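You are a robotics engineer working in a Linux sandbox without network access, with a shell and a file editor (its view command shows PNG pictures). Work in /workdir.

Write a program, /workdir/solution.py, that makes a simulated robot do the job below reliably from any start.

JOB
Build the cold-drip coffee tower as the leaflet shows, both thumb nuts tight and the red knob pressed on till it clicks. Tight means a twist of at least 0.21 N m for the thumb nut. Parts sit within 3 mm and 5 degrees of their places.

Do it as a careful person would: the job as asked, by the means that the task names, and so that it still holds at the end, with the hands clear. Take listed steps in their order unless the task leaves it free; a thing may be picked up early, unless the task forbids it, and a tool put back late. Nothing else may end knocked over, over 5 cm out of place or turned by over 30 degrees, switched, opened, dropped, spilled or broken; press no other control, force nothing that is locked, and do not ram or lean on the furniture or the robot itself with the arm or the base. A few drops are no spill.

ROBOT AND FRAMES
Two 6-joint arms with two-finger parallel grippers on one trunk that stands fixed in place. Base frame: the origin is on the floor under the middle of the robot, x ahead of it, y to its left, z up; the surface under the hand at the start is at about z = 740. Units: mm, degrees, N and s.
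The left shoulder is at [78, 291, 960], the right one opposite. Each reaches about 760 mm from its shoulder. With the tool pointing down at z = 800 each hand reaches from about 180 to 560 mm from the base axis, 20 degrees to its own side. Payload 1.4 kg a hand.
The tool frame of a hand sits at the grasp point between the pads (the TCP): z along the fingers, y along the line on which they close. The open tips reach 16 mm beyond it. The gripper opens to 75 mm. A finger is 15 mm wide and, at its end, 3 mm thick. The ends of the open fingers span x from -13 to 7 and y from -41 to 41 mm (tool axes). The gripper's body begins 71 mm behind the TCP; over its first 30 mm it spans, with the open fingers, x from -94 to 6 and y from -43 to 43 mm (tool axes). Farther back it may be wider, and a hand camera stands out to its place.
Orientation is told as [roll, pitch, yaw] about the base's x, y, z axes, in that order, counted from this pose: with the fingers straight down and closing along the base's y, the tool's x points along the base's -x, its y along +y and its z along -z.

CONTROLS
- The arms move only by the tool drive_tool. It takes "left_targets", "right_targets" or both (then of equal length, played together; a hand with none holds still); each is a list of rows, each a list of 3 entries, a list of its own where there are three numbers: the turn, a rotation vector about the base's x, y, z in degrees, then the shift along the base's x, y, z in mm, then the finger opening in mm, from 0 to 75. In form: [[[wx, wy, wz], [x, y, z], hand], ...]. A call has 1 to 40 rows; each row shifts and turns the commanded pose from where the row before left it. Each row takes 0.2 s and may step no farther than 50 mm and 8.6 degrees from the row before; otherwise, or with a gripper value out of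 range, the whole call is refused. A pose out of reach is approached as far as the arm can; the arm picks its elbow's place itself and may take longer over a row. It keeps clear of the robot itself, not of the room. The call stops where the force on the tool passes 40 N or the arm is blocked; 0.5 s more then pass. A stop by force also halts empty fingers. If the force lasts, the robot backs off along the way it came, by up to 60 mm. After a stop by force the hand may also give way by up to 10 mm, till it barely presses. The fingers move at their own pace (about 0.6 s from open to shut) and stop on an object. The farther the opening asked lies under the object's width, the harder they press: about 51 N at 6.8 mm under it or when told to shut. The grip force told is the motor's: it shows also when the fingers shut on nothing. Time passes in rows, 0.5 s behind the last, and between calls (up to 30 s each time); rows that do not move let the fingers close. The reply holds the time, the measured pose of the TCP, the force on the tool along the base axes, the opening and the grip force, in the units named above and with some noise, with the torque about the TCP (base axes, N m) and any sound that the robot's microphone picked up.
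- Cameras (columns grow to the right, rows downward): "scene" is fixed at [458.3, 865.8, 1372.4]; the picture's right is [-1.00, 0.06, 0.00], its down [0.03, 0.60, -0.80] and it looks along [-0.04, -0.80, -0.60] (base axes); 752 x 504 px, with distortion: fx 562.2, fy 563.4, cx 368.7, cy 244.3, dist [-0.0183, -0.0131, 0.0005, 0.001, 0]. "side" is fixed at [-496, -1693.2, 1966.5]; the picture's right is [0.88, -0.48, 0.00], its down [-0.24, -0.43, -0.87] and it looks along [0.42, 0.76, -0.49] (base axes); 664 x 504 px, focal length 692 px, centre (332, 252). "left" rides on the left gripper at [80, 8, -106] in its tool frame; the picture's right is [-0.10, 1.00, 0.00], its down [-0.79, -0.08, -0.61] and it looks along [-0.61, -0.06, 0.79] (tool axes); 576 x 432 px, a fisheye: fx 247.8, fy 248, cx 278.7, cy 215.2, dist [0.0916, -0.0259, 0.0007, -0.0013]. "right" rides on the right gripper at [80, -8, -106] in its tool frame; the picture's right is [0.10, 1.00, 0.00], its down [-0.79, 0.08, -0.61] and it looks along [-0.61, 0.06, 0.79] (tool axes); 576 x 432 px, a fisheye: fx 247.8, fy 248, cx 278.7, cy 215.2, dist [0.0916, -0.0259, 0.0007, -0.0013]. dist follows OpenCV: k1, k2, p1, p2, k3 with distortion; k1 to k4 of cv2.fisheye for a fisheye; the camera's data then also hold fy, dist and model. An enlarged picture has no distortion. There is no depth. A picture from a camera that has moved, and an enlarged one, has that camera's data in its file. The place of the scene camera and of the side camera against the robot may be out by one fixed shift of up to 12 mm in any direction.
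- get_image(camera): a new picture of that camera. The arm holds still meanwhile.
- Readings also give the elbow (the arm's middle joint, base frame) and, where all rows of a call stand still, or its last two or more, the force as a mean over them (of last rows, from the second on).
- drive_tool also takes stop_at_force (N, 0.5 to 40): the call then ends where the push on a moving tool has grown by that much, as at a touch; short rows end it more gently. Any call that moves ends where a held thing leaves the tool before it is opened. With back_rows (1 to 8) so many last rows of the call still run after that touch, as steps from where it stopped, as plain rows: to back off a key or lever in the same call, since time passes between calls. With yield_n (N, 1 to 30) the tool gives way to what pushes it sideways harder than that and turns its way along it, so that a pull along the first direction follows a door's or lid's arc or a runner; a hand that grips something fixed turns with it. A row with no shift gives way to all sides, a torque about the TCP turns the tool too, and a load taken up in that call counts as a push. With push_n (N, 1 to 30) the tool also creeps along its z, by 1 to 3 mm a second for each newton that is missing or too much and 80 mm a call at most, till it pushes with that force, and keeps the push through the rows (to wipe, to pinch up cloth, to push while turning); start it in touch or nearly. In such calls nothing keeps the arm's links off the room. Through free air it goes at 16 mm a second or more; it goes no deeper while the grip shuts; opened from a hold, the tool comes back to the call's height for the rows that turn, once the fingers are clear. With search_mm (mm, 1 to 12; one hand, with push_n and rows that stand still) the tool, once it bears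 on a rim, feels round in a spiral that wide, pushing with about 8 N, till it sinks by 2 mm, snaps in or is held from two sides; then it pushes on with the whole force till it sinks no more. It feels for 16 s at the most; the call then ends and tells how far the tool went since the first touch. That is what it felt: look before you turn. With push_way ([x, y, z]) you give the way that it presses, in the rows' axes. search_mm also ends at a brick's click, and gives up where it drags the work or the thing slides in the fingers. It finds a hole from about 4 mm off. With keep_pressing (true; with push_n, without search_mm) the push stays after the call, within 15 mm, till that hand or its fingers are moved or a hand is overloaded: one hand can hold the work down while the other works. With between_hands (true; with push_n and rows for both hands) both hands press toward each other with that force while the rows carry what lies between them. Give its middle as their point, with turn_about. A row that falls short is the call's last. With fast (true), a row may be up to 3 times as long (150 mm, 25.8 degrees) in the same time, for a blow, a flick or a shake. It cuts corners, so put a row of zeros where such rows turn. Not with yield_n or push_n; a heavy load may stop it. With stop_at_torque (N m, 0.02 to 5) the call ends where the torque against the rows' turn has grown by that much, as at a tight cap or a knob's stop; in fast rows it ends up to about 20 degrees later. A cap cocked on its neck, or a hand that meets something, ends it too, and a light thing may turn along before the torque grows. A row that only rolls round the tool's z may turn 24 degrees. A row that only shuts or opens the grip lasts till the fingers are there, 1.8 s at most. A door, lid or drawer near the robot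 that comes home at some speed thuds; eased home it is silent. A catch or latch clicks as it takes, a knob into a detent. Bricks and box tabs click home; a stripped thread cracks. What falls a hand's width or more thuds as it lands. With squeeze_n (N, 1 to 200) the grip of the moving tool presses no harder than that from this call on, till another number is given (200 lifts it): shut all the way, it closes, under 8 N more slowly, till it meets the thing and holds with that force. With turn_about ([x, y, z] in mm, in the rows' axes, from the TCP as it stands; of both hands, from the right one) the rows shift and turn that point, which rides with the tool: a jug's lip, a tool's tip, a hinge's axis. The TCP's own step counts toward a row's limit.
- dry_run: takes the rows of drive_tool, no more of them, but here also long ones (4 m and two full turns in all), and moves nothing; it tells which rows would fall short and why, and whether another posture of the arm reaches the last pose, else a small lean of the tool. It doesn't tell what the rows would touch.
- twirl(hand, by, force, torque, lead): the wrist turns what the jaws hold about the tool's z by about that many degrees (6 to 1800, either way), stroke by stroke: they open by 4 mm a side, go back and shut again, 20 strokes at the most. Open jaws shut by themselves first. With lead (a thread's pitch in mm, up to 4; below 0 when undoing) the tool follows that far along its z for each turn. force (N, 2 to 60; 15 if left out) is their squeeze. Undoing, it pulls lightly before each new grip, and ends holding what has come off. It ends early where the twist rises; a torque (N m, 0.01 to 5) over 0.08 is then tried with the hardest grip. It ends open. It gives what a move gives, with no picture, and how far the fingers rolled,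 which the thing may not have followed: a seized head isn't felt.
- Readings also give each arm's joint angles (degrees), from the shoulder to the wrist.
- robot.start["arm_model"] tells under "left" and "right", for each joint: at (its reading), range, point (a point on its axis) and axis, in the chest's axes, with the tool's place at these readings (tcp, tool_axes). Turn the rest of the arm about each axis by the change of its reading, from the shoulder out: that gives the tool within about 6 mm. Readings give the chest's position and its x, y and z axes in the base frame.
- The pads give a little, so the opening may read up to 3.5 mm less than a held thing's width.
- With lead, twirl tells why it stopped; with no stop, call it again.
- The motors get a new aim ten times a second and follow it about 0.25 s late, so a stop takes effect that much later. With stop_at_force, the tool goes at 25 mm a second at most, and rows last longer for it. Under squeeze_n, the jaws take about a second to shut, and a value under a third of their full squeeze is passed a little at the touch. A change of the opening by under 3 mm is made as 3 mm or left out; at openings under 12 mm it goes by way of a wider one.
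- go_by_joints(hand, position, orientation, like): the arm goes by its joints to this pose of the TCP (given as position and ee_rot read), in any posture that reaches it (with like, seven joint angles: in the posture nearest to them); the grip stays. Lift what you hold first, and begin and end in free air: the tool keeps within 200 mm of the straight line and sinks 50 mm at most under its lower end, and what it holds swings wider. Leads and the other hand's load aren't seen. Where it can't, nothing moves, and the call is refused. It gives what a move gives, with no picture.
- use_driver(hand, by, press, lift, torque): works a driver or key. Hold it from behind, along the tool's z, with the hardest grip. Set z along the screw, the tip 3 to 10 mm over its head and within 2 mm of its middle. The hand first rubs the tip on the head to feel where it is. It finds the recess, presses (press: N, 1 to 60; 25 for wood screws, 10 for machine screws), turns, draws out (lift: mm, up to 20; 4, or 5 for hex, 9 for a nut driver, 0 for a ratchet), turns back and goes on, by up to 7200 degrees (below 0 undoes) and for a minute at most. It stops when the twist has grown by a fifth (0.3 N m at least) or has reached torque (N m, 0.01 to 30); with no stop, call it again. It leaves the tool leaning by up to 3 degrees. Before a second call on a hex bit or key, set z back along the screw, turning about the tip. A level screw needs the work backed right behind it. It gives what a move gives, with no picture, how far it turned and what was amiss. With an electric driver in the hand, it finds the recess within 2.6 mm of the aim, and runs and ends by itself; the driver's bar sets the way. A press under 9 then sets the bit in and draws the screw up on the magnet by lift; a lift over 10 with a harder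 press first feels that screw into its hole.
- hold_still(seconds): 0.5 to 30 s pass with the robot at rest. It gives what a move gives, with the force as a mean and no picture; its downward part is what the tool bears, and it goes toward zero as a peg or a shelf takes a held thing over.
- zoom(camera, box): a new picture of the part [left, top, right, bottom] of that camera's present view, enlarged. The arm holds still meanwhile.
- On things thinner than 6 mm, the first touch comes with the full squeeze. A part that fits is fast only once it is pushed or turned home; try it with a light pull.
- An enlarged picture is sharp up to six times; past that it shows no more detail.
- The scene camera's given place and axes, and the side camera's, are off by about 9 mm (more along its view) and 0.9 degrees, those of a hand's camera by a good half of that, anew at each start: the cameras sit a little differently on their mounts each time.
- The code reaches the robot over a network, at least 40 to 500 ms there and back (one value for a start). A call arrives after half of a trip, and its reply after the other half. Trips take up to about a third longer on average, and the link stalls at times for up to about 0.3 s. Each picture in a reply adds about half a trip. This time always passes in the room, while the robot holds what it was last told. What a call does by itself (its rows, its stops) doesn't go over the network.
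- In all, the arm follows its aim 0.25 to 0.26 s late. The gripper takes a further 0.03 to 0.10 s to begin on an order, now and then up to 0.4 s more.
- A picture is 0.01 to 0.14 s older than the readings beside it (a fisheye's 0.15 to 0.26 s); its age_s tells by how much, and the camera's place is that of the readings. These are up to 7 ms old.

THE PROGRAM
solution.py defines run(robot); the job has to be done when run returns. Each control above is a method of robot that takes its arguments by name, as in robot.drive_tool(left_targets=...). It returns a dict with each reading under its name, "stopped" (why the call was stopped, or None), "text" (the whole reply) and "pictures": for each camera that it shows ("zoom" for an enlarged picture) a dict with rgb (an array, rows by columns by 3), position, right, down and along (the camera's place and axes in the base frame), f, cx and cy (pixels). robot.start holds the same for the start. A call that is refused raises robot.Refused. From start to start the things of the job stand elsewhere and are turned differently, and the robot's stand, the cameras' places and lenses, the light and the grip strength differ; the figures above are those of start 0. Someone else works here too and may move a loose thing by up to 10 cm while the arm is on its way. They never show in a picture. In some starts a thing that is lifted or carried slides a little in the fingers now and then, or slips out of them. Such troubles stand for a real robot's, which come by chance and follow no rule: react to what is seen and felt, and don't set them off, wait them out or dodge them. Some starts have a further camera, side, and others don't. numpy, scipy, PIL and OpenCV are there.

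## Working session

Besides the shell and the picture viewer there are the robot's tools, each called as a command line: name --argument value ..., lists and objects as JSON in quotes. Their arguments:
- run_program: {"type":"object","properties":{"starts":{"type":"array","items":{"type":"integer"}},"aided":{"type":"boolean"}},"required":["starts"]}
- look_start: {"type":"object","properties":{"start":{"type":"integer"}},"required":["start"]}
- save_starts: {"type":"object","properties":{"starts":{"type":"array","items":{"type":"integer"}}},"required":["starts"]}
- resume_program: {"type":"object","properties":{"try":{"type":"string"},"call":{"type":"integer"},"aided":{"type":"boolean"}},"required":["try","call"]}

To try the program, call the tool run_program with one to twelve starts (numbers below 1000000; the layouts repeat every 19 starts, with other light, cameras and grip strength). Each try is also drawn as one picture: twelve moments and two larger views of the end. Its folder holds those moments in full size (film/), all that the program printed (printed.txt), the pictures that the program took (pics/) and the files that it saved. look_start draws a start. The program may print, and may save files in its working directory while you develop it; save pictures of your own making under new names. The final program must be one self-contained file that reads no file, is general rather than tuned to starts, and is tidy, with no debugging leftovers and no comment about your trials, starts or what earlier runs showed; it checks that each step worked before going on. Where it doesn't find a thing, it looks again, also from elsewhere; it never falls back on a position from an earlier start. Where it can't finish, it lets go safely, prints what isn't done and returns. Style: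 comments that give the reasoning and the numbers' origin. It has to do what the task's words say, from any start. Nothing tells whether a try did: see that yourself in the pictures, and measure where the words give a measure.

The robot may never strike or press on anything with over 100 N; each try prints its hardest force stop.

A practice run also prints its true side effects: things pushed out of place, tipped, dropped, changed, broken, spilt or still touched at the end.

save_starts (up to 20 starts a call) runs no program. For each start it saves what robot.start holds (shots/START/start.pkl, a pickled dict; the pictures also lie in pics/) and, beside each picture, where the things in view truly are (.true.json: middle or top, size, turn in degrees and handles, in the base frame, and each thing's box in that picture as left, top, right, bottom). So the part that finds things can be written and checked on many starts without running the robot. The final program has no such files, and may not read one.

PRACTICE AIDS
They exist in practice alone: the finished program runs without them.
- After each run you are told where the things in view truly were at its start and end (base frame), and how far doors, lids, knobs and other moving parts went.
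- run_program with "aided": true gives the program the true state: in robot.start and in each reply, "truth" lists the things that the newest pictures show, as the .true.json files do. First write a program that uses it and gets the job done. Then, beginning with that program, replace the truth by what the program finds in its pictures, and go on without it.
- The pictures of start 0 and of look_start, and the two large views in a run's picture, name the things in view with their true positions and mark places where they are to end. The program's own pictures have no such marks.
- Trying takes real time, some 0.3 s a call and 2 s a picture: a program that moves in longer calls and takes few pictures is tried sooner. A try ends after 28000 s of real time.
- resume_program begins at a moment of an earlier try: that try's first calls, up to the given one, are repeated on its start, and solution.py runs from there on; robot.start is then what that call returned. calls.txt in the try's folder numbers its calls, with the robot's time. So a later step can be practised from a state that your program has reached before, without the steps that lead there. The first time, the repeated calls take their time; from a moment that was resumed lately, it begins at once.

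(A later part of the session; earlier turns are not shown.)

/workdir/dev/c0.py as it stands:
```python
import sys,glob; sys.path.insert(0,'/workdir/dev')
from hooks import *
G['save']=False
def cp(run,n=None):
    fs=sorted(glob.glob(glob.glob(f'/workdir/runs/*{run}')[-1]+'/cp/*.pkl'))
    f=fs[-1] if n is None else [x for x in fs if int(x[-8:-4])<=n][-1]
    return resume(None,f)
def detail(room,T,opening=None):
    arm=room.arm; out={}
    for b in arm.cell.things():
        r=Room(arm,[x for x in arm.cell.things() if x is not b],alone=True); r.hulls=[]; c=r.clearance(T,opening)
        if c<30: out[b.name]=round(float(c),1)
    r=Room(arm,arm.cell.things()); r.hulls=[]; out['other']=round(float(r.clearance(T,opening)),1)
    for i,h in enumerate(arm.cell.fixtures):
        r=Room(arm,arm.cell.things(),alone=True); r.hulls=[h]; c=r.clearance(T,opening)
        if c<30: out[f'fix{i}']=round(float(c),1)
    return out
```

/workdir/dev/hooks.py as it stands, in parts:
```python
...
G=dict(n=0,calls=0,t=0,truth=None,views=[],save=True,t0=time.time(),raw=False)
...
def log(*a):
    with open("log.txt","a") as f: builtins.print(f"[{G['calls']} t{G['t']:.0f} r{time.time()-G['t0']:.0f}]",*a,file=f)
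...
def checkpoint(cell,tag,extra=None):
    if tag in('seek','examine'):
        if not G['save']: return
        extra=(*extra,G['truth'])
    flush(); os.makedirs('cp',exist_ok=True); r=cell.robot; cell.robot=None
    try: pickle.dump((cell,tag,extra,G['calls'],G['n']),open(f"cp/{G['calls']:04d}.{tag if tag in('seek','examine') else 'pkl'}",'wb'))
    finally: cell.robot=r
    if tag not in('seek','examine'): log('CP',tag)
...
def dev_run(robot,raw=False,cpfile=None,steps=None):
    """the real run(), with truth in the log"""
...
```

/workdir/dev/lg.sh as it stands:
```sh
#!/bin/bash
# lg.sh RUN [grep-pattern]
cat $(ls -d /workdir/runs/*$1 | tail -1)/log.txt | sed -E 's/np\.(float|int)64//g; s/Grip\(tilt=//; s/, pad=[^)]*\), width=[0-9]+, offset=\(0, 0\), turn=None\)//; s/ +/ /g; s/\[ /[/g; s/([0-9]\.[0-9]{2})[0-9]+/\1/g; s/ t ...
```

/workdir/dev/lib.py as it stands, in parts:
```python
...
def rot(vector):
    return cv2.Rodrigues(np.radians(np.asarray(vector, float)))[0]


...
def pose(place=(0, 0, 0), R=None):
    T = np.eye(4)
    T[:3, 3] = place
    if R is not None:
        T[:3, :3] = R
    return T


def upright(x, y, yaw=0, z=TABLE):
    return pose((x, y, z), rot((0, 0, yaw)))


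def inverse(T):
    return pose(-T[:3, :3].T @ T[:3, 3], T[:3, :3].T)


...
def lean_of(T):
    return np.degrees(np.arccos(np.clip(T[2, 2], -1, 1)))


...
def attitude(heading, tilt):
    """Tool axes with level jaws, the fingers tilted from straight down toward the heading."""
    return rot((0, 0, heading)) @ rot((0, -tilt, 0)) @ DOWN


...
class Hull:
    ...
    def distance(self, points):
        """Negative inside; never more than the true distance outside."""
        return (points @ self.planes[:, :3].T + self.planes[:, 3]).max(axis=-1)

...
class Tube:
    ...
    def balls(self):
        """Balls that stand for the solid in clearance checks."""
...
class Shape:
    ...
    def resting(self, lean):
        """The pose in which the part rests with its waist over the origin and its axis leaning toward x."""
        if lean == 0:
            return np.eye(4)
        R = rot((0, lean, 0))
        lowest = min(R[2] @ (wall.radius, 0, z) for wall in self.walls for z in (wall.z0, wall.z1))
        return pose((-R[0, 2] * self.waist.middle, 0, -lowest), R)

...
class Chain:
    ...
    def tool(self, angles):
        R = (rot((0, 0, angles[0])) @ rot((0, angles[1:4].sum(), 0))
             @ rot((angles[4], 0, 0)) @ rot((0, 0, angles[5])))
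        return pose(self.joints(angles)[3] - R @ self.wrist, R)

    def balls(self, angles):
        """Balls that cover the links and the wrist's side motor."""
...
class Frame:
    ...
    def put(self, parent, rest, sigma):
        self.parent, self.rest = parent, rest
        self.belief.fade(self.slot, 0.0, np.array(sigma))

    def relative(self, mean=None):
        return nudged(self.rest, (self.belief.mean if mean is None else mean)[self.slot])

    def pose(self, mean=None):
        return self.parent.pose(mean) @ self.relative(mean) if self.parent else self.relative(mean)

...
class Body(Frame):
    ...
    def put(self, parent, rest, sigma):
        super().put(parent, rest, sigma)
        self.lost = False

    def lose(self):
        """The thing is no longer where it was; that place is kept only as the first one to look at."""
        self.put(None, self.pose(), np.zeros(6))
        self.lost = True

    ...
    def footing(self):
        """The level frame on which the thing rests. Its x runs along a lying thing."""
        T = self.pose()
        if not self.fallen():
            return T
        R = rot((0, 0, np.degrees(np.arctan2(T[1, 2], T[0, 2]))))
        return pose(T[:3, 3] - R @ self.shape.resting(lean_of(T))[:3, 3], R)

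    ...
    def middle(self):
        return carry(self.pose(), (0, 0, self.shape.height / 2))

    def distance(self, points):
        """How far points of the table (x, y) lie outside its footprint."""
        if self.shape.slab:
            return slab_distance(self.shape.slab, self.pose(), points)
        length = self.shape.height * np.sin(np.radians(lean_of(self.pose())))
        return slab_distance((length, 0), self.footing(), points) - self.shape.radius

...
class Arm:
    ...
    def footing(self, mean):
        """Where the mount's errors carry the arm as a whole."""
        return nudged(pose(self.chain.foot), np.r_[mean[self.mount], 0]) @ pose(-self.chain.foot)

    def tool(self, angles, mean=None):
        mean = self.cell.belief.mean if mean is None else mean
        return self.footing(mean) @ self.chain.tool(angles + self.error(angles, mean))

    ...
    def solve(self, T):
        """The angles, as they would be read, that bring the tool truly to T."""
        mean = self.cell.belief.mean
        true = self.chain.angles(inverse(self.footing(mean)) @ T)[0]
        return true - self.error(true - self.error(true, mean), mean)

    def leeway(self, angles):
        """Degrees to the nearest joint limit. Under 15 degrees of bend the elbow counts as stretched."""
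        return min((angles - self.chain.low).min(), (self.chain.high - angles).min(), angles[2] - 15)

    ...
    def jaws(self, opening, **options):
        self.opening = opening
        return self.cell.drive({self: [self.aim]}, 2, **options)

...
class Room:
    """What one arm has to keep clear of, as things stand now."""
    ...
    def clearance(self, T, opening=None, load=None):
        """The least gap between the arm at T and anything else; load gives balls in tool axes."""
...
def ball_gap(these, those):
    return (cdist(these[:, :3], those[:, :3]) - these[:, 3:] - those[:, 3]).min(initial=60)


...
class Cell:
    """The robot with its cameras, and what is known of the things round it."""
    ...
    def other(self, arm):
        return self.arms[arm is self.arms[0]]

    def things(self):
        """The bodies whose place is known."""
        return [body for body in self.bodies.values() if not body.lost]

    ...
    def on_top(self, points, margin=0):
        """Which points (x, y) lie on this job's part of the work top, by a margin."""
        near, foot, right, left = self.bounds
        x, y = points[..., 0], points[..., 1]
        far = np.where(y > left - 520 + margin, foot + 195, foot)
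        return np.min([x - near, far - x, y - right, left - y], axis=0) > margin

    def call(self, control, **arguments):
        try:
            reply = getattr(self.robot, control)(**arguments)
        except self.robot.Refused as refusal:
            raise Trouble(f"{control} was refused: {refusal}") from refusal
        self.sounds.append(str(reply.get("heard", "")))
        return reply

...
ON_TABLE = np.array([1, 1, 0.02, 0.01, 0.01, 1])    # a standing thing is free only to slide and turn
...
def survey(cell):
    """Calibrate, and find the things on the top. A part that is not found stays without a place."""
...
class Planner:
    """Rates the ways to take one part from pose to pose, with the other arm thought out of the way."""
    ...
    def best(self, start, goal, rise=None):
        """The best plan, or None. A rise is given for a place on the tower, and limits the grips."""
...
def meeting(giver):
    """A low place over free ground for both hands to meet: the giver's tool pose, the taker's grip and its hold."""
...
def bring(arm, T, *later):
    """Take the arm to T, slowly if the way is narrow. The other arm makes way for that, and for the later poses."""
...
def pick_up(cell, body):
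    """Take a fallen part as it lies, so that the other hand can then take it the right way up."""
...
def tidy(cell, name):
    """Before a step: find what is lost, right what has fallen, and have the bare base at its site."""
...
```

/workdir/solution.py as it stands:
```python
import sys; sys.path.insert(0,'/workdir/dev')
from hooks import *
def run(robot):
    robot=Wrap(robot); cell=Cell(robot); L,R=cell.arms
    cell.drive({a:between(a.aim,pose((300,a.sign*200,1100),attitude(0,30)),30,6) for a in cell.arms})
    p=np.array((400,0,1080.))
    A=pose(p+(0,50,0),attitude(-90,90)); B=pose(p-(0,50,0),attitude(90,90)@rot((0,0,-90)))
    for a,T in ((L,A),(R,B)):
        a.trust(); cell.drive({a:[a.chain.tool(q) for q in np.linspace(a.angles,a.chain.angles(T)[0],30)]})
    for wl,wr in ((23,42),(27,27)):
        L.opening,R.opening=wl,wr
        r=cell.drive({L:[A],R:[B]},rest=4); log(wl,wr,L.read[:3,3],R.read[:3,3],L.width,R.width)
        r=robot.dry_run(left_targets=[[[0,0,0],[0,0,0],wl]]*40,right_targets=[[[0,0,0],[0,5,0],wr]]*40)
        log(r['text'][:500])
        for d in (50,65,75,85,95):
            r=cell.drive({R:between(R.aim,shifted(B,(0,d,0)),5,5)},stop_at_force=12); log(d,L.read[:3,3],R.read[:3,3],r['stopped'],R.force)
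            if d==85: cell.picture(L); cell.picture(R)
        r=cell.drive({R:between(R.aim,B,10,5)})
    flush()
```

```bash
cd /workdir; cat >> dev/c0.py <<'EOF'
def upgrade(cell):
    if not hasattr(cell,'chance'): cell.chance=np.random.default_rng(0)
    for b in cell.bodies.values():
        if not hasattr(b,'lost'):
            b.lost=b.rest is None
            if b.lost: b.rest=upright(450,0)
    return cell
EOF
cat > dev/q1.py <<'EOF'
from c0 import *
import sys,time
cell,tag,_=cp('028_start23',int(sys.argv[1])); upgrade(cell); print(tag,cell.site[:2,3],cell.bounds)
rng=np.random.default_rng(int(sys.argv[3]) if len(sys.argv)>3 else 0)
class Stop(Exception): pass
def take(arm,body,grip,heading):
    T=grip.tool(body.footing(),heading); body.put(arm,inverse(T)@body.pose(),np.full(6,.1)); arm.held=body; arm.grip=grip
    print(f'{arm.side[0]} tilt {grip.tilt} hd {heading:.0f}',end=' ')
lib.take=take
for name in sys.argv[2].split(','):
    body=cell.bodies[name]; old=(body.parent,body.rest)
    for lean in body.shape.leans[1:]:
      for k in range(6 if lean<180 else 2):
        while True:
            x,y,yaw=rng.uniform((230,-350,0),(590,350,360)); T=upright(x,y,yaw)@body.shape.resting(lean); body.put(None,T,np.full(6,.1))
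            if cell.on_top(np.array([x,y]),10) and all(ball_gap(body.balls(),o.balls())>2 for o in cell.things() if o is not body and len(o.balls())): break
        t=time.time(); print(name,lean,int(x),int(y),int(yaw),end=': ')
        try:
            pick_up(cell,body); arm=body.parent; t1=time.time()
            T,grip,hold=meeting(arm); print('meet',T[:3,3].round(),arm.solve(T).round(),grip.tilt,cell.other(arm).solve(T@body.relative()@hold).round(),f'{t1-t:.1f} {time.time()-t1:.1f}')
        except Trouble as e: print('XX',e,f'{time.time()-t:.1f}')
        for a in cell.arms: a.held=None
    body.put(*old,np.full(6,.1))
EOF
cd dev; (timeout 560 python3 q1.py 206 "short 1,cup,mesh,disc" > /tmp/a.txt 2>&1 &  timeout 560 python3 q1.py 206 "nut 1,knob,valve,reservoir" > /tmp/b.txt 2>&1; wait); cat /tmp/a.txt /tmp/b.txt | tr -s ' ' | sed 's/\.\([] ]\)/\1/g'
```

```text
shelf 1 [298 0] (np.float64(200.5), np.float64(600.5), np.float64(-597.5), np.float64(392.5))
short 1 90 459 -161 14: r tilt 20 hd 15 meet [490 -33 873] [ 37 26 111 -21 5 -41] 25 [-20 49 62 44 40 -70] 0.6 0.4
short 1 90 235 219 328: XX the fallen short is out of reach 0.5
short 1 90 293 254 194: l tilt -10 hd 15 meet [453 111 986] [-12 21 74 64 24 -58] 45 [ 33 36 107 -56 -60 -93] 1.1 1.5
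short 1 90 274 119 232: r tilt 5 hd 53 meet [ 496 -115 921] [18 33 63 67 -1 72] 45 [-27 56 85 -49 75 92] 1.1 1.6
short 1 90 451 -81 358: XX the fallen short is out of reach 0.2
short 1 90 477 -77 48: r tilt 20 hd 49 meet [512 117 866] [ 49 47 68 11 7 -58] 25 [ 1 43 96 0 57 -84] 0.3 0.4
cup 90 489 17 111: r tilt -22 hd -68 meet [390 138 865] [49 52 44 67 -1 89] 55 [ 4 49 101 68 77 -105] 1.5 1.5
cup 90 550 -190 224: r tilt 20 hd 44 meet [511 -72 991] [ 11 39 53 61 -47 45] 5 [-48 28 80 11 -43 -52] 0.4 0.9
cup 90 260 232 283: l tilt 20 hd -77 meet [ 388 -149 914] [-44 33 85 3 38 24] 20 [ 2 7 111 32 -43 15] 1.0 0.5
cup 90 316 263 21: XX the fallen cup is out of reach 0.9
cup 90 351 -244 162: r tilt 20 hd -18 meet [515 114 924] [ 36 47 51 39 -11 72] 5 [-17 24 128 -52 1 -43] 0.4 0.9
cup 90 375 -211 32: r tilt 20 hd 33 meet [423 95 883] [ 37 37 79 20 -50 -50] 20 [-11 13 123 -4 32 -40] 0.7 0.5
cup 180 301 309 131: l tilt -10 hd 0 meet [453 -82 860] [-29 46 83 -7 46 -30] 55 [ 6 49 74 58 -53 71] 1.7 1.7
cup 180 388 318 179: l tilt 5 hd 45 meet [517 -68 903] [-25 52 84 -42 46 -37] 45 [ 7 52 57 61 -54 75] 1.9 1.7
mesh 125.5 383 84 358: l tilt -10 hd -2 meet [419 84 881] [-20 13 119 -1 38 36] 24 [ 30 36 80 30 -35 66] 1.4 1.6
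mesh 125.5 571 -27 272: r tilt 48 hd 93 meet [508 88 871] [ 32 53 51 43 -21 74] 32 [-12 34 128 -52 47 89] 1.3 1.8
mesh 125.5 409 20 282: l tilt 5 hd -77 meet [469 39 890] [-30 24 123 -40 13 26] 24 [ 20 49 56 48 -50 35] 1.7 2.1
mesh 125.5 565 -269 262: r tilt 20 hd 82 meet [ 512 -134 925] [ 6 22 100 10 -31 65] 24 [-31 57 90 -60 52 99] 1.6 1.9
mesh 125.5 563 327 5: l tilt 32 hd 5 meet [459 136 870] [ -3 28 121 -29 67 51] 24 [ 30 49 85 -12 -45 95] 1.6 2.0
mesh 125.5 540 336 344: l tilt 20 hd -15 meet [ 517 -118 876] [-35 48 72 -3 36 35] 32 [ -1 50 62 62 -49 71] 1.6 2.0
mesh 180 283 330 320: l tilt -10 hd 0 meet [531 -28 917] [-22 40 86 -16 56 41] 24 [ 7 54 87 -45 -67 93] 1.8 1.9
mesh 180 526 -14 83: r tilt 42 hd 30 meet [501 27 894] [ 22 54 97 -60 -41 104] 24 [-11 41 112 -54 43 -71] 1.9 2.1
disc 90 424 -40 335: l tilt 20 hd -25 meet [455 -61 853] [-36 35 93 -3 22 7] 20 [ 13 57 48 74 -54 -10] 1.1 0.6
disc 90 244 162 221: l tilt -10 hd 41 meet [526 133 979] [-13 18 82 44 5 -87] 5 [ 28 58 68 -48 -48 73] 0.9 1.3
disc 90 240 153 5: XX the fallen disc is out of reach 0.6
disc 90 502 8 334: l tilt 42 hd -26 meet [480 -72 859] [-38 37 94 -12 18 32] 35 [ 6 45 103 -34 -63 50] 0.8 1.0
disc 90 253 238 24: XX the fallen disc is out of reach 0.6
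disc 90 432 -168 87: r tilt 20 hd 87 meet [ 537 -104 870] [ 15 37 75 41 -41 -83] 20 [-29 53 82 -30 27 -55] 1.0 0.6
disc 180 575 -91 198: r tilt 42 hd 15 meet [527 144 935] [42 42 77 -5 5 98] 42 [ 5 53 56 65 67 -66] 1.8 1.9
disc 180 526 -59 298: r tilt 42 hd 30 meet [482 90 954] [ 34 36 101 -41 -18 82] 35 [ -2 38 76 60 64 -100] 1.7 1.8
shelf 1 [298 0] (np.float64(200.5), np.float64(600.5), np.float64(-597.5), np.float64(392.5))
nut 1 90 459 -161 14: r tilt 42 hd 15 meet [472 89 906] [ 31 41 92 -33 -53 -17] 20 [ -8 27 91 27 45 -22] 1.5 0.5
nut 1 90 235 219 328: XX the fallen nut is out of reach 0.6
nut 1 90 293 254 194: l tilt -10 hd 15 meet [ 510 124 1005] [ -9 12 97 22 23 -78] 0 [ 32 38 83 -33 -35 34] 0.5 1.0
nut 1 90 274 119 232: l tilt -10 hd 53 meet [519 126 958] [-18 11 111 1 -6 -90] 0 [ 27 61 61 -49 -61 41] 0.6 0.9
nut 1 90 451 -81 358: XX the fallen nut is out of reach 0.6
nut 1 90 477 -77 48: r tilt 42 hd 49 meet [533 111 857] [ 33 54 79 -30 -46 -54] 20 [ -3 43 106 -43 50 -26] 1.2 0.4
nut 1 180 489 17 111: l tilt 42 hd -30 meet [ 407 -147 884] [-43 37 87 8 14 -95] 48 [ -6 37 98 57 -62 90] 1.8 1.8
nut 1 180 358 50 115: l tilt -10 hd 30 meet [ 406 -124 891] [-32 61 79 -49 64 -86] 20 [ -3 42 94 59 -71 65] 1.3 1.2
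knob 90 550 -190 224: r tilt 5 hd 44 XX the hands find no way to pass the knob 1.8
knob 90 260 232 283: l tilt 42 hd -77 meet [515 -80 872] [-26 53 77 -23 55 6] 25 [ 9 43 71 38 -47 24] 2.5 0.7
knob 90 316 263 21: XX the fallen knob is out of reach 1.1
knob 90 351 -244 162: r tilt 5 hd -18 meet [ 473 -113 923] [ 20 22 81 58 1 103] 25 [-32 49 97 -56 29 -69] 1.2 0.6
knob 90 375 -211 32: r tilt 42 hd 33 meet [508 32 876] [ 27 40 78 12 -44 -33] 35 [-11 45 96 -24 53 -57] 2.5 0.6
knob 90 301 309 131: l tilt -10 hd -49 meet [496 127 995] [ -8 9 114 -5 25 -87] 5 [ 33 36 87 -32 -35 22] 0.5 0.7
knob 180 388 318 179: l tilt 5 hd 0 meet [453 -70 936] [-27 45 95 -56 59 -19] 35 [ 8 31 123 -54 -52 91] 1.5 1.7
knob 180 383 84 358: l tilt 20 hd -30 meet [412 -96 944] [-33 33 97 -15 40 -85] 35 [ 2 33 93 63 -71 94] 2.4 2.1
valve 90 409 20 282: l tilt 20 hd -77 meet [535 57 860] [-22 33 99 -9 22 33] 45 [ 23 44 76 5 -29 45] 0.7 1.0
valve 90 565 -269 262: r tilt 20 hd 82 meet [ 512 -134 925] [ 6 22 100 10 -31 65] 45 [-35 40 99 -39 41 84] 0.5 1.0
valve 90 563 327 5: l tilt 42 hd 5 meet [512 -93 852] [-41 44 83 -5 9 55] 45 [ 1 41 103 -15 -46 78] 0.7 1.1
valve 90 540 336 344: l tilt 32 hd -15 meet [458 85 858] [-23 24 98 21 21 21] 55 [ 26 50 65 34 -37 65] 0.7 1.0
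valve 90 283 330 320: l tilt -10 hd -40 meet [519 -80 859] [-32 47 69 17 39 58] 35 [ 11 26 99 11 -53 -70] 0.3 0.5
valve 90 518 296 95: l tilt -10 hd 96 meet [420 81 867] [-23 17 107 22 35 56] 35 [ 30 30 98 -1 -58 -49] 0.3 0.6
reservoir 90 424 -40 335: l tilt 20 hd -25 meet [455 -61 853] [-36 35 93 -3 22 7] 25 [ 12 51 59 62 -54 -5] 1.0 0.6
reservoir 90 244 162 221: l tilt -10 hd 41 meet [525 118 870] [ -6 50 60 55 42 -42] 45 [ 34 53 91 -40 -46 -107] 1.0 1.4
reservoir 90 240 153 5: XX the fallen reservoir is out of reach 0.6
reservoir 90 253 238 24: XX the fallen reservoir is out of reach 0.6
reservoir 90 432 -168 87: r tilt 20 hd 87 meet [406 142 857] [ 44 50 57 39 -43 -41] 25 [ 1 20 127 -9 48 -41] 1.0 0.6
reservoir 90 575 -91 198: r tilt 20 hd 19 meet [492 135 926] [ 35 45 69 7 -30 78] 10 [-26 16 135 -51 -22 -26] 1.3 0.9
reservoir 180 526 -59 298: r tilt 42 hd 30 meet [534 -5 903] [ 32 38 110 -47 14 95] 55 [-14 63 36 62 49 -73] 1.8 1.8
reservoir 180 464 -158 252: r tilt 20 hd 0 meet [524 72 887] [ 28 51 88 -50 -43 5] 55 [ -4 48 80 20 60 -90] 2.0 1.6
```

```bash
cd /workdir; cat > dev/sol_drop.py <<'EOF'
import sys,os; sys.path.insert(0,'/workdir/dev')
from hooks import *
LISTS={10:['nut 1','short 1','collar','cup','nut 2'],3:['knob','mesh','long 1','lid','valve'],5:['disc','carafe','shelf 1','reservoir','knob'],7:['collar','nut 1','short 2','mesh','valve']}
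def drop(cell,name,lean,rng):
    body=cell.bodies[name]
    plan=Planner(cell,body).best(body.pose(),body.pose())
    take(plan.arm,body,plan.grip,plan.take); arm=plan.arm; room=Room(arm,[body],alone=True); best=None
    for _ in range(6000):
        x,y,z,heading,tilt,roll=rng.uniform((330,-250,800,-110,10,-110),(540,250,900,110,110,110))
        T=pose((x,y,z),attitude(heading,tilt)@rot((0,0,roll))); B=T@body.relative()
        if lean_of(B)>lean and arm.leeway(arm.solve(T))>8:
            d=min(o.distance(B[None,:2,3])[0] for o in cell.things() if o is not body and o.kind!='leaflet')
            if (best is None or d>best[0]) and cell.on_top(B[:2,3],60) and room.clearance(T,75,body.balls(body.relative()))>15: best=(d,T)
    bring(arm,best[1]); log('dropping',name,body.middle(),lean_of(body.pose()),best[0])
    arm.held=None; arm.jaws(75); body.lose(); cell.call('hold_still',seconds=1)
def run(robot):
    start=int(os.getcwd().split('start')[-1]); rng=np.random.default_rng(start)
    def job(robot):
        cell=Cell(robot); survey(cell); G['verbose']=1
        cell.site=cell.bodies['base'].pose()
        for name in LISTS[start]:
            try: drop(cell,name,15 if name.startswith('shelf') else 95 if name.split()[0] in('nut','collar','disc','lid','knob') else 60,rng)
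            except Trouble as e: lib.log('TROUBLE',name,'drop',e)
            for i in range(3):
                checkpoint(cell,name)
                try: tidy(cell,name); lib.log('DONE',name,cell.bodies[name].middle()); break
                except Trouble as e: lib.log('TROUBLE',name,e)
            else:
                if any(a.held for a in cell.arms): return
                b=cell.bodies[name]; b.put(None,upright(900,900),ON_TABLE)
    lib.run=job
    dev_run(robot,raw=True)
EOF
cp dev/sol_drop.py solution.py
```

```text
(no output)
```

run_program --starts '[10,3,5,7]' --aided true

```text
start 10: the program crashed; ended at 233 s after 108 calls; force stops 0; side effects: cd collar is still touched; picture: runs/031_start10/film.png
truly, at the start (base frame, mm): dripper base middle [370.0, 101.0, 852.0], turned -78.0 degrees; long spacer middle [540.0, 449.0, 800.0], turned -90.0 degrees; short spacer middle [540.0, 349.0, 785.0], turned -90.0 degrees; walnut shelf middle [450.0, 339.0, 746.0], turned -84.0 degrees; long spacer middle [540.0, 399.0, 800.0], turned -90.0 degrees; short spacer middle [541.0, 299.0, 785.0], turned -90.0 degrees; walnut shelf middle [335.0, 333.0, 746.0], turned -115.0 degrees; coffee carafe middle [549.0, 39.0, 777.0], turned -107.0 degrees; filter cup middle [530.0, 177.0, 773.0], turned 0.0 degrees; mesh filter middle [367.0, -320.0, 754.0], turned 64.0 degrees; shower disc middle [324.0, -67.0, 748.0], turned -115.0 degrees; seat collar middle [475.0, -82.0, 748.0], turned -43.0 degrees; water reservoir middle [508.0, -237.0, 779.0], turned -83.0 degrees; valve rod middle [541.0, 249.0, 799.0], turned -90.0 degrees; reservoir lid middle [365.0, -213.0, 748.0], turned 52.0 degrees; thumb nut middle [467.0, 516.0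, 747.0], turned -89.0 degrees
truly, at the end (base frame, mm): dripper base middle [370.0, 101.0, 852.0], turned -78.0 degrees; long spacer middle [540.0, 449.0, 800.0], turned -90.0 degrees; short spacer middle [540.0, 349.0, 785.0], turned -90.0 degrees; walnut shelf middle [450.0, 339.0, 746.0], turned -84.0 degrees; long spacer middle [540.0, 399.0, 800.0], turned -90.0 degrees; short spacer middle [402.0, -205.0, 748.0], turned 177.0 degrees; walnut shelf middle [335.0, 333.0, 746.0], turned -115.0 degrees; coffee carafe middle [549.0, 39.0, 777.0], turned -107.0 degrees; filter cup middle [530.0, 177.0, 773.0], turned 0.0 degrees; mesh filter middle [367.0, -320.0, 754.0], turned 64.0 degrees; shower disc middle [324.0, -67.0, 748.0], turned -115.0 degrees; seat collar middle [473.0, -81.0, 778.0], turned -44.0 degrees; water reservoir middle [508.0, -237.0, 779.0], turned -83.0 degrees; valve rod middle [541.0, 249.0, 799.0], turned -90.0 degrees; reservoir lid middle [364.0, -212.0, 748.0], turned 52.0 degrees; thumb nut middle [592.0, -296.0, 754.0], turned 90.0 degrees
Traceback (most recent call last):
  File "solution.py", line 32, in run
    dev_run(robot,raw=True)
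    ~~~~~~~^^^^^^^^^^^^^^^^
  File "/workdir/dev/hooks.py", line 139, in dev_run
    else: lib.run(robot)
          ~~~~~~~^^^^^^^
  File "solution.py", line 22, in job
    try: drop(cell,name,15 if name.startswith('shelf') else 95 if name.split()[0] in('nut','collar','disc','lid','knob') else 60,rng)
         ~~~~^^^^^^^^^^^^^^^^^^^^^^^^^^^^^^^^^^^^^^^^^^^^^^^^^^^^^^^^^^^^^^^^^^^^^^^^^^^^^^^^^^^^^^^^^^^^^^^^^^^^^^^^^^^^^^^^^^^^^^^^
  File "solution.py", line 14, in drop
    bring(arm,best[1]); log('dropping',name,body.middle(),lean_of(body.pose()),best[0])
              ~~~~^^^
TypeError: 'NoneType' object is not subscriptable

start 3: the program ran to its end; ended at 1154 s after 480 calls; force stops 0; side effects: cd needle is still touched; picture: runs/031_start3/film.png
truly, at the start (base frame, mm): dripper base middle [457.0, -13.0, 852.0], turned -141.0 degrees; long spacer middle [539.0, 344.0, 800.0], turned -85.0 degrees; short spacer middle [548.0, 244.0, 785.0], turned -85.0 degrees; walnut shelf middle [429.0, 205.0, 746.0], turned -89.0 degrees; long spacer middle [543.0, 294.0, 800.0], turned -85.0 degrees; short spacer middle [553.0, 194.0, 785.0], turned -85.0 degrees; walnut shelf middle [329.0, 180.0, 746.0], turned -78.0 degrees; coffee carafe middle [661.0, -37.0, 777.0], turned 98.0 degrees; filter cup middle [286.0, -162.0, 773.0], turned 16.0 degrees; mesh filter middle [410.0, -328.0, 754.0], turned 124.0 degrees; shower disc middle [446.0, -227.0, 748.0], turned -89.0 degrees; seat collar middle [497.0, -477.0, 748.0], turned 137.0 degrees; water reservoir middle [505.0, -371.0, 779.0], turned -70.0 degrees; valve rod middle [557.0, 144.0, 799.0], turned -85.0 degrees; reservoir lid middle [336.0, -427.0, 748.0], turned -134.0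 degrees; thumb nut middle [283.0, 19.0, 747.0], turned -13.0 degrees
truly, at the end (base frame, mm): dripper base middle [457.0, -13.0, 852.0], turned -141.0 degrees; long spacer middle [539.0, 344.0, 800.0], turned -85.0 degrees; short spacer middle [548.0, 244.0, 785.0], turned -85.0 degrees; walnut shelf middle [429.0, 205.0, 746.0], turned -89.0 degrees; long spacer middle [399.0, 75.0, 790.0], turned 129.0 degrees; short spacer middle [553.0, 194.0, 785.0], turned -85.0 degrees; walnut shelf middle [329.0, 180.0, 746.0], turned -78.0 degrees; coffee carafe middle [661.0, -37.0, 777.0], turned 98.0 degrees; filter cup middle [286.0, -162.0, 773.0], turned 16.0 degrees; mesh filter middle [337.0, 59.0, 754.0], turned 53.0 degrees; shower disc middle [456.0, -222.0, 748.0], turned -87.0 degrees; seat collar middle [497.0, -477.0, 748.0], turned 137.0 degrees; water reservoir middle [505.0, -371.0, 779.0], turned -70.0 degrees; valve rod middle [514.0, -108.0, 919.0], turned 56.0 degrees; reservoir lid middle [55.0, 221.0, 54.0], turned 141.0 degrees; thumb nut middle [283.0, 19.0, 747.0], turned -13.0 degrees

start 5: the program crashed; ended at 473 s after 185 calls; force stops 2, the hardest at 49 N; side effects: cd dial is still touched; picture: runs/031_start5/film.png
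truly, at the start (base frame, mm): dripper base middle [289.0, 97.0, 852.0], turned 11.0 degrees; long spacer middle [496.0, 446.0, 800.0], turned -90.0 degrees; short spacer middle [497.0, 346.0, 785.0], turned -90.0 degrees; walnut shelf middle [365.0, 295.0, 746.0], turned 77.0 degrees; long spacer middle [496.0, 396.0, 800.0], turned -90.0 degrees; short spacer middle [497.0, 296.0, 785.0], turned -90.0 degrees; walnut shelf middle [221.0, 375.0, 746.0], turned -98.0 degrees; coffee carafe middle [513.0, 155.0, 777.0], turned -93.0 degrees; filter cup middle [452.0, 39.0, 773.0], turned -12.0 degrees; mesh filter middle [502.0, -146.0, 754.0], turned -83.0 degrees; shower disc middle [376.0, -167.0, 748.0], turned 131.0 degrees; seat collar middle [241.0, -203.0, 748.0], turned 4.0 degrees; water reservoir middle [497.0, -336.0, 779.0], turned -177.0 degrees; valve rod middle [497.0, 246.0, 799.0], turned -90.0 degrees; reservoir lid middle [238.0, 235.0, 748.0], turned 13.0 degrees; thumb nut middle [586.0, 175.0, 747.0], turned 147.0 degrees
truly, at the end (base frame, mm): dripper base middle [289.0, 97.0, 852.0], turned 11.0 degrees; long spacer middle [496.0, 446.0, 800.0], turned -90.0 degrees; short spacer middle [497.0, 346.0, 785.0], turned -90.0 degrees; walnut shelf middle [349.0, -43.0, 746.0], turned -8.0 degrees; long spacer middle [496.0, 396.0, 800.0], turned -90.0 degrees; short spacer middle [497.0, 296.0, 785.0], turned -90.0 degrees; walnut shelf middle [221.0, 375.0, 746.0], turned -98.0 degrees; coffee carafe middle [338.0, -319.0, 777.0], turned -141.0 degrees; filter cup middle [452.0, 39.0, 773.0], turned -12.0 degrees; mesh filter middle [502.0, -146.0, 754.0], turned -83.0 degrees; shower disc middle [381.0, -167.0, 748.0], turned 135.0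 degrees; seat collar middle [241.0, -203.0, 748.0], turned 4.0 degrees; water reservoir middle [480.0, 104.0, 772.0], turned -158.0 degrees; valve rod middle [497.0, 246.0, 799.0], turned -90.0 degrees; reservoir lid middle [238.0, 235.0, 748.0], turned 13.0 degrees; thumb nut middle [586.0, 175.0, 747.0], turned 147.0 degrees
Traceback (most recent call last):
  File "solution.py", line 32, in run
    dev_run(robot,raw=True)
    ~~~~~~~^^^^^^^^^^^^^^^^
  File "/workdir/dev/hooks.py", line 139, in dev_run
    else: lib.run(robot)
          ~~~~~~~^^^^^^^
  File "solution.py", line 22, in job
    try: drop(cell,name,15 if name.startswith('shelf') else 95 if name.split()[0] in('nut','collar','disc','lid','knob') else 60,rng)
         ~~~~^^^^^^^^^^^^^^^^^^^^^^^^^^^^^^^^^^^^^^^^^^^^^^^^^^^^^^^^^^^^^^^^^^^^^^^^^^^^^^^^^^^^^^^^^^^^^^^^^^^^^^^^^^^^^^^^^^^^^^^^
  File "solution.py", line 14, in drop
    bring(arm,best[1]); log('dropping',name,body.middle(),lean_of(body.pose()),best[0])
              ~~~~^^^
TypeError: 'NoneType' object is not subscriptable

start 7: the program crashed; ended at 67 s after 49 calls; force stops 0; side effects: cd collar is still touched; picture: runs/031_start7/film.png
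truly, at the start (base frame, mm): dripper base middle [558.0, 95.0, 852.0], turned -1.0 degrees; long spacer middle [523.0, 399.0, 800.0], turned -96.0 degrees; short spacer middle [514.0, 300.0, 785.0], turned -96.0 degrees; walnut shelf middle [706.0, 289.0, 746.0], turned -103.0 degrees; long spacer middle [519.0, 350.0, 800.0], turned -96.0 degrees; short spacer middle [509.0, 250.0, 785.0], turned -96.0 degrees; walnut shelf middle [414.0, 398.0, 746.0], turned -98.0 degrees; coffee carafe middle [458.0, -199.0, 777.0], turned 45.0 degrees; filter cup middle [517.0, -96.0, 773.0], turned 153.0 degrees; mesh filter middle [514.0, 1.0, 754.0], turned 4.0 degrees; shower disc middle [354.0, 73.0, 748.0], turned 120.0 degrees; seat collar middle [414.0, -325.0, 748.0], turned 96.0 degrees; water reservoir middle [558.0, -192.0, 779.0], turned 4.0 degrees; valve rod middle [504.0, 200.0, 799.0], turned -96.0 degrees; reservoir lid middle [360.0, -210.0, 748.0], turned -32.0 degrees; thumb nut middle [303.0, 330.0, 747.0], turned -19.0 degrees
truly, at the end (base frame, mm): dripper base middle [558.0, 95.0, 852.0], turned -1.0 degrees; long spacer middle [523.0, 399.0, 800.0], turned -96.0 degrees; short spacer middle [514.0, 300.0, 785.0], turned -96.0 degrees; walnut shelf middle [706.0, 289.0, 746.0], turned -103.0 degrees; long spacer middle [519.0, 350.0, 800.0], turned -96.0 degrees; short spacer middle [509.0, 250.0, 785.0], turned -96.0 degrees; walnut shelf middle [414.0, 398.0, 746.0], turned -98.0 degrees; coffee carafe middle [458.0, -199.0, 777.0], turned 45.0 degrees; filter cup middle [517.0, -96.0, 773.0], turned 153.0 degrees; mesh filter middle [514.0, 1.0, 754.0], turned 4.0 degrees; shower disc middle [354.0, 73.0, 748.0], turned 120.0 degrees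; seat collar middle [414.0, -326.0, 779.0], turned 96.0 degrees; water reservoir middle [558.0, -192.0, 779.0], turned 4.0 degrees; valve rod middle [504.0, 200.0, 799.0], turned -96.0 degrees; reservoir lid middle [360.0, -210.0, 748.0], turned -32.0 degrees; thumb nut middle [303.0, 330.0, 747.0], turned -19.0 degrees
Traceback (most recent call last):
  File "solution.py", line 32, in run
    dev_run(robot,raw=True)
    ~~~~~~~^^^^^^^^^^^^^^^^
  File "/workdir/dev/hooks.py", line 139, in dev_run
    else: lib.run(robot)
          ~~~~~~~^^^^^^^
  File "solution.py", line 22, in job
    try: drop(cell,name,15 if name.startswith('shelf') else 95 if name.split()[0] in('nut','collar','disc','lid','knob') else 60,rng)
         ~~~~^^^^^^^^^^^^^^^^^^^^^^^^^^^^^^^^^^^^^^^^^^^^^^^^^^^^^^^^^^^^^^^^^^^^^^^^^^^^^^^^^^^^^^^^^^^^^^^^^^^^^^^^^^^^^^^^^^^^^^^^
  File "solution.py", line 14, in drop
    bring(arm,best[1]); log('dropping',name,body.middle(),lean_of(body.pose()),best[0])
              ~~~~^^^
TypeError: 'NoneType' object is not subscriptable
```

```bash
cd /workdir; for s in 10 5; do echo == $s; W=170 dev/lg.sh 031_start$s 'dropping|sighting|examine|found|TROUBLE|DONE|pick up|meeting|STOPPED|SOUND|SLIP|USAGE|closed' | sed 's/ base \[.*//' ; done
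```

```text
== 10
[52 r143] closed 26.9 [-0.42 -0.29 -0.93 -0.08 -0.27 0.03]
[55 r157] dropping nut 1 [460.33 -156.5 869.25] 96.21 49.84
[56 r158] SOUND heard thud
[60 r168] sighting nut 1 [388.34 -190.65 754. ] 90 0.22
[62 r172] examine nut 1 [387.43 -176.26 754. ] 90 0.08 ((0.22), (160))
[62 r172] examine nut 1 [408.15 -186.88 754. ] 180 0.04 ((0.1), (152))
[62 r172] examine nut 1 [399.15 -182.38 740. ] 0 0.04 ((0.15), (162))
[62 r172] sighting nut 1 [582.67 -223.95 754. ] 180 0.1
[62 r172] sighting nut 1 [579.67 -220.95 740. ] 0 0.09
[64 r176] sighting nut 1 [353.17 -102.75 754. ] 90 0.2
[66 r181] examine nut 1 [331.67 -96.68 740. ] 0 0.08 ((0.26), (145))
[66 r181] examine nut 1 [325.67 -95.18 754. ] 180 0.07 ((0.23), (144))
[66 r181] examine nut 1 [365.7 -83.05 754. ] 90 0.07 ((0.28), (142))
[66 r181] sighting nut 1 [594.67 -289.95 740. ] 0 0.12
[66 r181] sighting nut 1 [585.67 -193.95 754. ] 180 0.11
[68 r185] sighting nut 1 [392.67 18.69 754. ] 90 0.21
[71 r198] examine nut 1 [405.13 3.5 754. ] 90 0.13 ((0.31), (201))
[71 r198] examine nut 1 [412.48 10.43 754. ] 180 0.05 ((0.18), (170))
[71 r198] examine nut 1 [407.98 4.43 740. ] 0 0.04 ((0.21), (165))
[71 r198] sighting nut 1 [584. -221. 754.] 180 0.1
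[71 r198] sighting nut 1 [578. -218. 740.] 0 0.09
[74 r210] sighting nut 1 [593.31 -298.67 754. ] 90 0.38
[76 r216] examine nut 1 [592.57 -297.48 754. ] 90 0.24 ((0.86), (184))
[76 r216] examine nut 1 [606.07 -289.98 754. ] 180 0.18 ((0.3), (203))
[76 r216] examine nut 1 [606.07 -291.48 740. ] 0 0.17 ((0.25), (176))
[76 r216] found nut 1 [598.48 -298.04 754.49] 90 truth [([592.0, -296.0, 754.0], 90.0, 90)]
[76 r217] TROUBLE nut 1 the fallen nut is out of reach truth [([592.0, -296.0, 754.0], 90.0, 90)]
[76 r217] TROUBLE nut 1 the fallen nut is out of reach truth [([592.0, -296.0, 754.0], 90.0, 90)]
[76 r218] TROUBLE nut 1 the fallen nut is out of reach truth [([592.0, -296.0, 754.0], 90.0, 90)]
[86 r238] closed 17.2 [-0.98 -0.19 -0.4 -0.09 -1.15 0.21]
[89 r260] dropping short 1 [404.29 -172.2 856.63] 69.72 57.93
[94 r274] sighting short 1 [406.03 -235.13 749. ] 90 0.4
[96 r279] examine short 1 [409.93 -242.7 749. ] 90 0.24 ((0.82), (97))
[96 r279] examine short 1 [394.65 -185.2 740. ] 0 0.04 ((0.13), (105))
[96 r279] found short 1 [409.8 -207.33 750.21] 88 truth [([540.0, 349.0, 785.0], -90.0, 0), ([402.0, -205.0, 748.0], 177.0, 90)]
[96 r279] TROUBLE short 1 the fallen short is out of reach truth [([540.0, 349.0, 785.0], -90.0, 0), ([402.0, -205.0, 748.0], 177.0, 90)]
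[96 r279] TROUBLE short 1 the fallen short is out of reach truth [([540.0, 349.0, 785.0], -90.0, 0), ([402.0, -205.0, 748.0], 177.0, 90)]
[96 r279] TROUBLE short 1 the fallen short is out of reach truth [([540.0, 349.0, 785.0], -90.0, 0), ([402.0, -205.0, 748.0], 177.0, 90)]
[107 r295] closed 53.0 [0.31 0.65 -0.26 0.18 -0.43 0.06]
[108 r297] USAGE cpu 51 MB 599
== 5
[54 r148] closed 54.4 [-0.84 0.21 -0.58 -0.06 -1.03 -0.12]
[55 r150] STOPPED drive_tool stopped in row 6 (right hand): the held thing left the tool; the commanded pose is now the measured one
[55 r150] SLIP disc [372.69 -168.23 772.1 ] 34.4 truth [([381.0, -167.0, 748.0], 135.0, 0)]
[55 r150] TROUBLE disc drop the disc slipped out of the fingers truth [([381.0, -167.0, 748.0], 135.0, 0)]
[57 r156] sighting disc [377.69 -169.23 757. ] 180 0.44
[59 r162] examine disc [379.19 -169.23 740. ] 0 0.32 ((0.9), (387))
[59 r162] examine disc [383.69 -166.23 757. ] 180 0.24 ((0.52), (263))
[59 r163] examine disc [374.13 -177.16 768. ] 90 0.16 ((0.18), (292))
[59 r163] found disc [378.87 -168.98 748.51] 0 truth [([381.0, -167.0, 748.0], 135.0, 0)]
[59 r163] DONE disc [378.87 -168.98 748.51] truth [([381.0, -167.0, 748.0], 135.0, 0)]
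[71 r182] closed 54.0 [0.16 0.31 0.15 0.03 -0.46 -0.09]
[74 r202] dropping carafe [351.09 -274.27 827.73] 74.90 117.77
[80 r221] sighting carafe [334.02 -319.27 740. ] 0 0.32
[82 r230] examine carafe [334.02 -320.77 740. ] 0 0.29 ((0.77), (436))
[82 r230] examine carafe [338.52 -326.77 814. ] 180 0.2 ((0.46), (424))
[82 r230] examine carafe [305.53 -359.62 768.1 ] 90 0.12 ((0.48), (398))
[82 r230] found carafe [334.9 -320.74 776.93] 0 truth [([338.0, -319.0, 777.0], -141.0, 0)]
[82 r230] DONE carafe [334.9 -320.74 776.93] truth [([338.0, -319.0, 777.0], -141.0, 0)]
[91 r245] closed 55.2 [-1.43 -1.33 -0.99 1.34 -0.4 -0.18]
[93 r264] dropping shelf 1 [338.18 -41.09 842.67] 30.80 99.77
[98 r281] sighting shelf 1 [345.09 -42.36 740. ] 0 0.41
[100 r287] examine shelf 1 [346.59 -42.36 740. ] 0 0.48 ((0.92), (381))
[100 r287] found shelf 1 [347.16 -42.53 745.97] 0 truth [([349.0, -43.0, 746.0], -8.0, 0), ([221.0, 375.0, 746.0], -98.0, 0)]
[100 r287] DONE shelf 1 [347.16 -42.53 745.97] truth [([349.0, -43.0, 746.0], -8.0, 0), ([221.0, 375.0, 746.0], -98.0, 0)]
[107 r300] closed 56.0 [0.07 -0.05 -0.58 0.09 -0.55 -0.09]
[109 r309] dropping reservoir [435.58 113.6 844.27] 59.90 73.50
[114 r322] sighting reservoir [445.97 161.26 768.4 ] 90 0.31
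[116 r332] examine reservoir [424.08 129.77 740. ] 0 0.15 ((0.42), (180))
[116 r332] examine reservoir [435.97 147.56 768.4 ] 90 0.09 ((0.33), (236))
[116 r332] examine reservoir [469.08 99.77 818. ] 180 0.03 ((0.21), (192))
[116 r332] sighting reservoir [486.8 20.28 818. ] 180 0.23
[118 r337] examine reservoir [553.92 38.98 768.4 ] 90 0.15 ((0.57), (95))
[118 r337] examine reservoir [507.8 39.78 740. ] 0 0.09 ((0.24), (162))
[118 r338] examine reservoir [491.3 0.78 818. ] 180 0.05 ((0.39), (133))
[118 r338] sighting reservoir [462.8 101.28 740. ] 0 0.17
[120 r344] examine reservoir [444.22 142.79 768.4 ] 90 0.15 ((0.31), (232))
[120 r344] examine reservoir [474.8 125.28 740. ] 0 0.13 ((0.29), (186))
[120 r344] examine reservoir [477.8 96.78 818. ] 180 0.06 ((0.24), (218))
[122 r350] sighting reservoir [292.9 132.72 786.39] 90 0.26
[124 r356] examine reservoir [329.76 77.12 768.4 ] 90 0.21 ((0.38), (111))
[124 r356] examine reservoir [311.56 145.29 740. ] 0 0.19 ((0.42), (172))
[124 r356] examine reservoir [307.06 145.29 835.99] 180 0.16 ((0.43), (207))
[124 r356] sighting reservoir [342.8 137.28 835.99] 180 0.2
[124 r356] sighting reservoir [336.8 158.28 740. ] 0 0.2
[126 r362] sighting reservoir [614.71 73.15 768.4 ] 90 0.27
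[128 r368] examine reservoir [610.11 27.36 740. ] 0 0.16 ((0.29), (161))
[128 r368] examine reservoir [610.24 74.06 768.4 ] 90 0.16 ((0.31), (150))
[128 r368] examine reservoir [586.11 33.36 818. ] 180 0.07 ((0.23), (236))
[128 r368] sighting reservoir [479. 12. 818.] 180 0.24
[128 r368] sighting reservoir [530. 15. 740.] 0 0.19
[130 r372] examine reservoir [514.8 -37.42 768.4 ] 90 0.14 ((0.34), (148))
[130 r372] examine reservoir [551. 7.5 740. ] 0 0.07 ((0.22), (147))
[130 r372] examine reservoir [525.5 36. 818. ] 180 0.07 ((0.22), (260))
[132 r378] sighting reservoir [298. 90. 818.] 180 0.6
[134 r383] examine reservoir [320.05 51.57 768.4 ] 90 0.34 ((0.58), (112))
[134 r383] examine reservoir [293.5 81. 818. ] 180 0.31 None
[134 r383] examine reservoir [317.5 100.5 740. ] 0 0.11 ((0.25), (191))
[134 r383] sighting reservoir [259. 126. 757.99] 0 0.43
[136 r387] examine reservoir [276.22 184.05 768.4 ] 90 0.25 ((0.55), (142))
[136 r387] examine reservoir [283. 105. 835.99] 180 0.19 ((0.6), (193))
[136 r387] examine reservoir [283. 150. 740.] 0 0.15 ((0.3), (183))
[136 r387] sighting reservoir [230.58 145.1 768.4 ] 90 0.41
[138 r390] examine reservoir [284. 184.3 768.4] 90 0.28 ((0.61), (159))
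[138 r390] examine reservoir [285.49 109.32 835.99] 180 0.22 ((0.53), (213))
[138 r390] examine reservoir [267.49 109.32 740. ] 0 0.13 ((0.3), (147))
[140 r396] sighting reservoir [513.92 329.24 778.4 ] 90 0.15
[142 r400] examine reservoir [544.48 339.77 768.4 ] 90 0.32 None
[142 r400] examine reservoir [508.66 377.06 740. ] 0 0.17 ((0.36), (93))
[142 r400] examine reservoir [523.66 383.06 818. ] 180 0.14 ((0.38), (60))
[142 r400] sighting reservoir [467. 272. 740.] 0 0.11
[142 r400] sighting reservoir [491. 257. 828.] 180 0.11
[144 r406] sighting reservoir [189.89 298.79 768.4 ] 90 0.25
[147 r416] examine reservoir [224.98 221.18 768.4 ] 90 0.16 ((0.26), (215))
[147 r416] examine reservoir [239.21 270.63 740. ] 0 0.12 ((0.22), (190))
[147 r416] examine reservoir [204.71 270.63 818. ] 180 0.08 ((0.16), (156))
[147 r416] sighting reservoir [217. 263. 740.] 0 0.17
[147 r416] sighting reservoir [217. 365. 830.05] 180 0.1
[150 r427] sighting reservoir [437.98 -200.99 768.4 ] 90 0.21
[152 r431] examine reservoir [413.94 -141.52 768.4 ] 90 0.13 ((0.25), (219))
[152 r431] examine reservoir [443.05 -197.5 740. ] 0 0.1 ((0.25), (193))
[152 r431] examine reservoir [482.05 -164.5 818. ] 180 0.09 ((0.34), (161))
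[152 r431] sighting reservoir [470. -158. 740.] 0 0.17
[154 r434] examine reservoir [413.89 -133.52 768.4 ] 90 0.24 ((0.35), (194))
[154 r434] examine reservoir [488. -170. 740.] 0 0.11 ((0.21), (161))
[154 r434] examine reservoir [476. -150.5 818. ] 180 0.06 ((0.38), (172))
[154 r434] sighting reservoir [356. -47. 818.] 180 0.14
[157 r444] sighting reservoir [294.47 -191.69 768.4 ] 90 0.28
[159 r448] examine reservoir [323.31 -243.19 768.4 ] 90 0.16 ((0.33), (221))
[159 r448] examine reservoir [318.08 -155.69 740. ] 0 0.15 ((0.3), (164))
[159 r448] examine reservoir [322.58 -173.69 818. ] 180 0.04 ((0.12), (222))
[159 r448] sighting reservoir [259. 28. 740.] 0 0.22
[162 r457] examine reservoir [300.99 3.22 768.4 ] 90 0.32 ((1.0), (64))
[162 r457] examine reservoir [253. 43. 818.] 180 0.1 ((0.3), (79))
[162 r457] examine reservoir [253. 4. 740.] 0 0.09 ((0.18), (135))
[162 r457] found reservoir [257.93 2.89 767.89] 91 truth [([480.0, 104.0, 772.0], -158.0, 57)]
[162 r458] pick up reservoir right -10, tip=(21.87), pad=(1.5, 0, 12), width=56, offset=(0, 0), turn=0) -0.90
[167 r466] TROUBLE reservoir the reservoir is not where it was truth [([480.0, 104.0, 772.0], -158.0, 57)]
[170 r475] sighting reservoir [295.92 103.27 818. ] 180 0.62
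[172 r481] examine reservoir [291.42 113.77 835.99] 180 0.25 ((0.48), (220))
[172 r481] examine reservoir [288.37 64.36 768.4 ] 90 0.22 ((0.44), (110))
[172 r481] examine reservoir [318.42 121.27 757.99] 0 0.15 ((0.4), (143))
[172 r481] sighting reservoir [274.92 88.27 740. ] 0 0.44
[174 r485] examine reservoir [300.65 55.96 786.39] 90 0.33 ((0.68), (79))
[174 r485] examine reservoir [289.92 112.27 835.99] 180 0.25 ((0.42), (235))
[174 r485] examine reservoir [264.42 110.77 757.99] 0 0.14 ((0.4), (174))
[174 r485] found reservoir [257.32 61.63 787.14] 90 truth [([480.0, 104.0, 772.0], -158.0, 57)]
[174 r486] pick up reservoir left 5, tip=(21.45), pad=(1.5, 0, 12), width=56, offset=(0, 0), turn=0) -12.14
[175 r491] STOPPED drive_tool stopped in row 34 (left hand): the force on the tool passed its limit at 49 N (the readings are from after the stop); the commanded pose is 
[175 r491] TROUBLE reservoir the left arm was stopped on its way: stopped in row 34 (left hand): the force on the tool passed its limit at 49 N (the readings are from aft
[175 r492] pick up reservoir left 5, tip=(21.45), pad=(1.5, 0, 12), width=56, offset=(0, 0), turn=0) -12.14
[176 r493] STOPPED drive_tool stopped in row 4 (left hand): the force on the tool passed its limit at 46 N (the readings are from after the stop); the commanded pose is n
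[176 r493] TROUBLE reservoir the left arm was stopped on its way: stopped in row 4 (left hand): the force on the tool passed its limit at 46 N (the readings are from afte
[184 r504] closed 22.8 [1.1 0.15 0.17 -0.29 -0.39 -0.18]
[185 r506] USAGE cpu 90 MB 598
```

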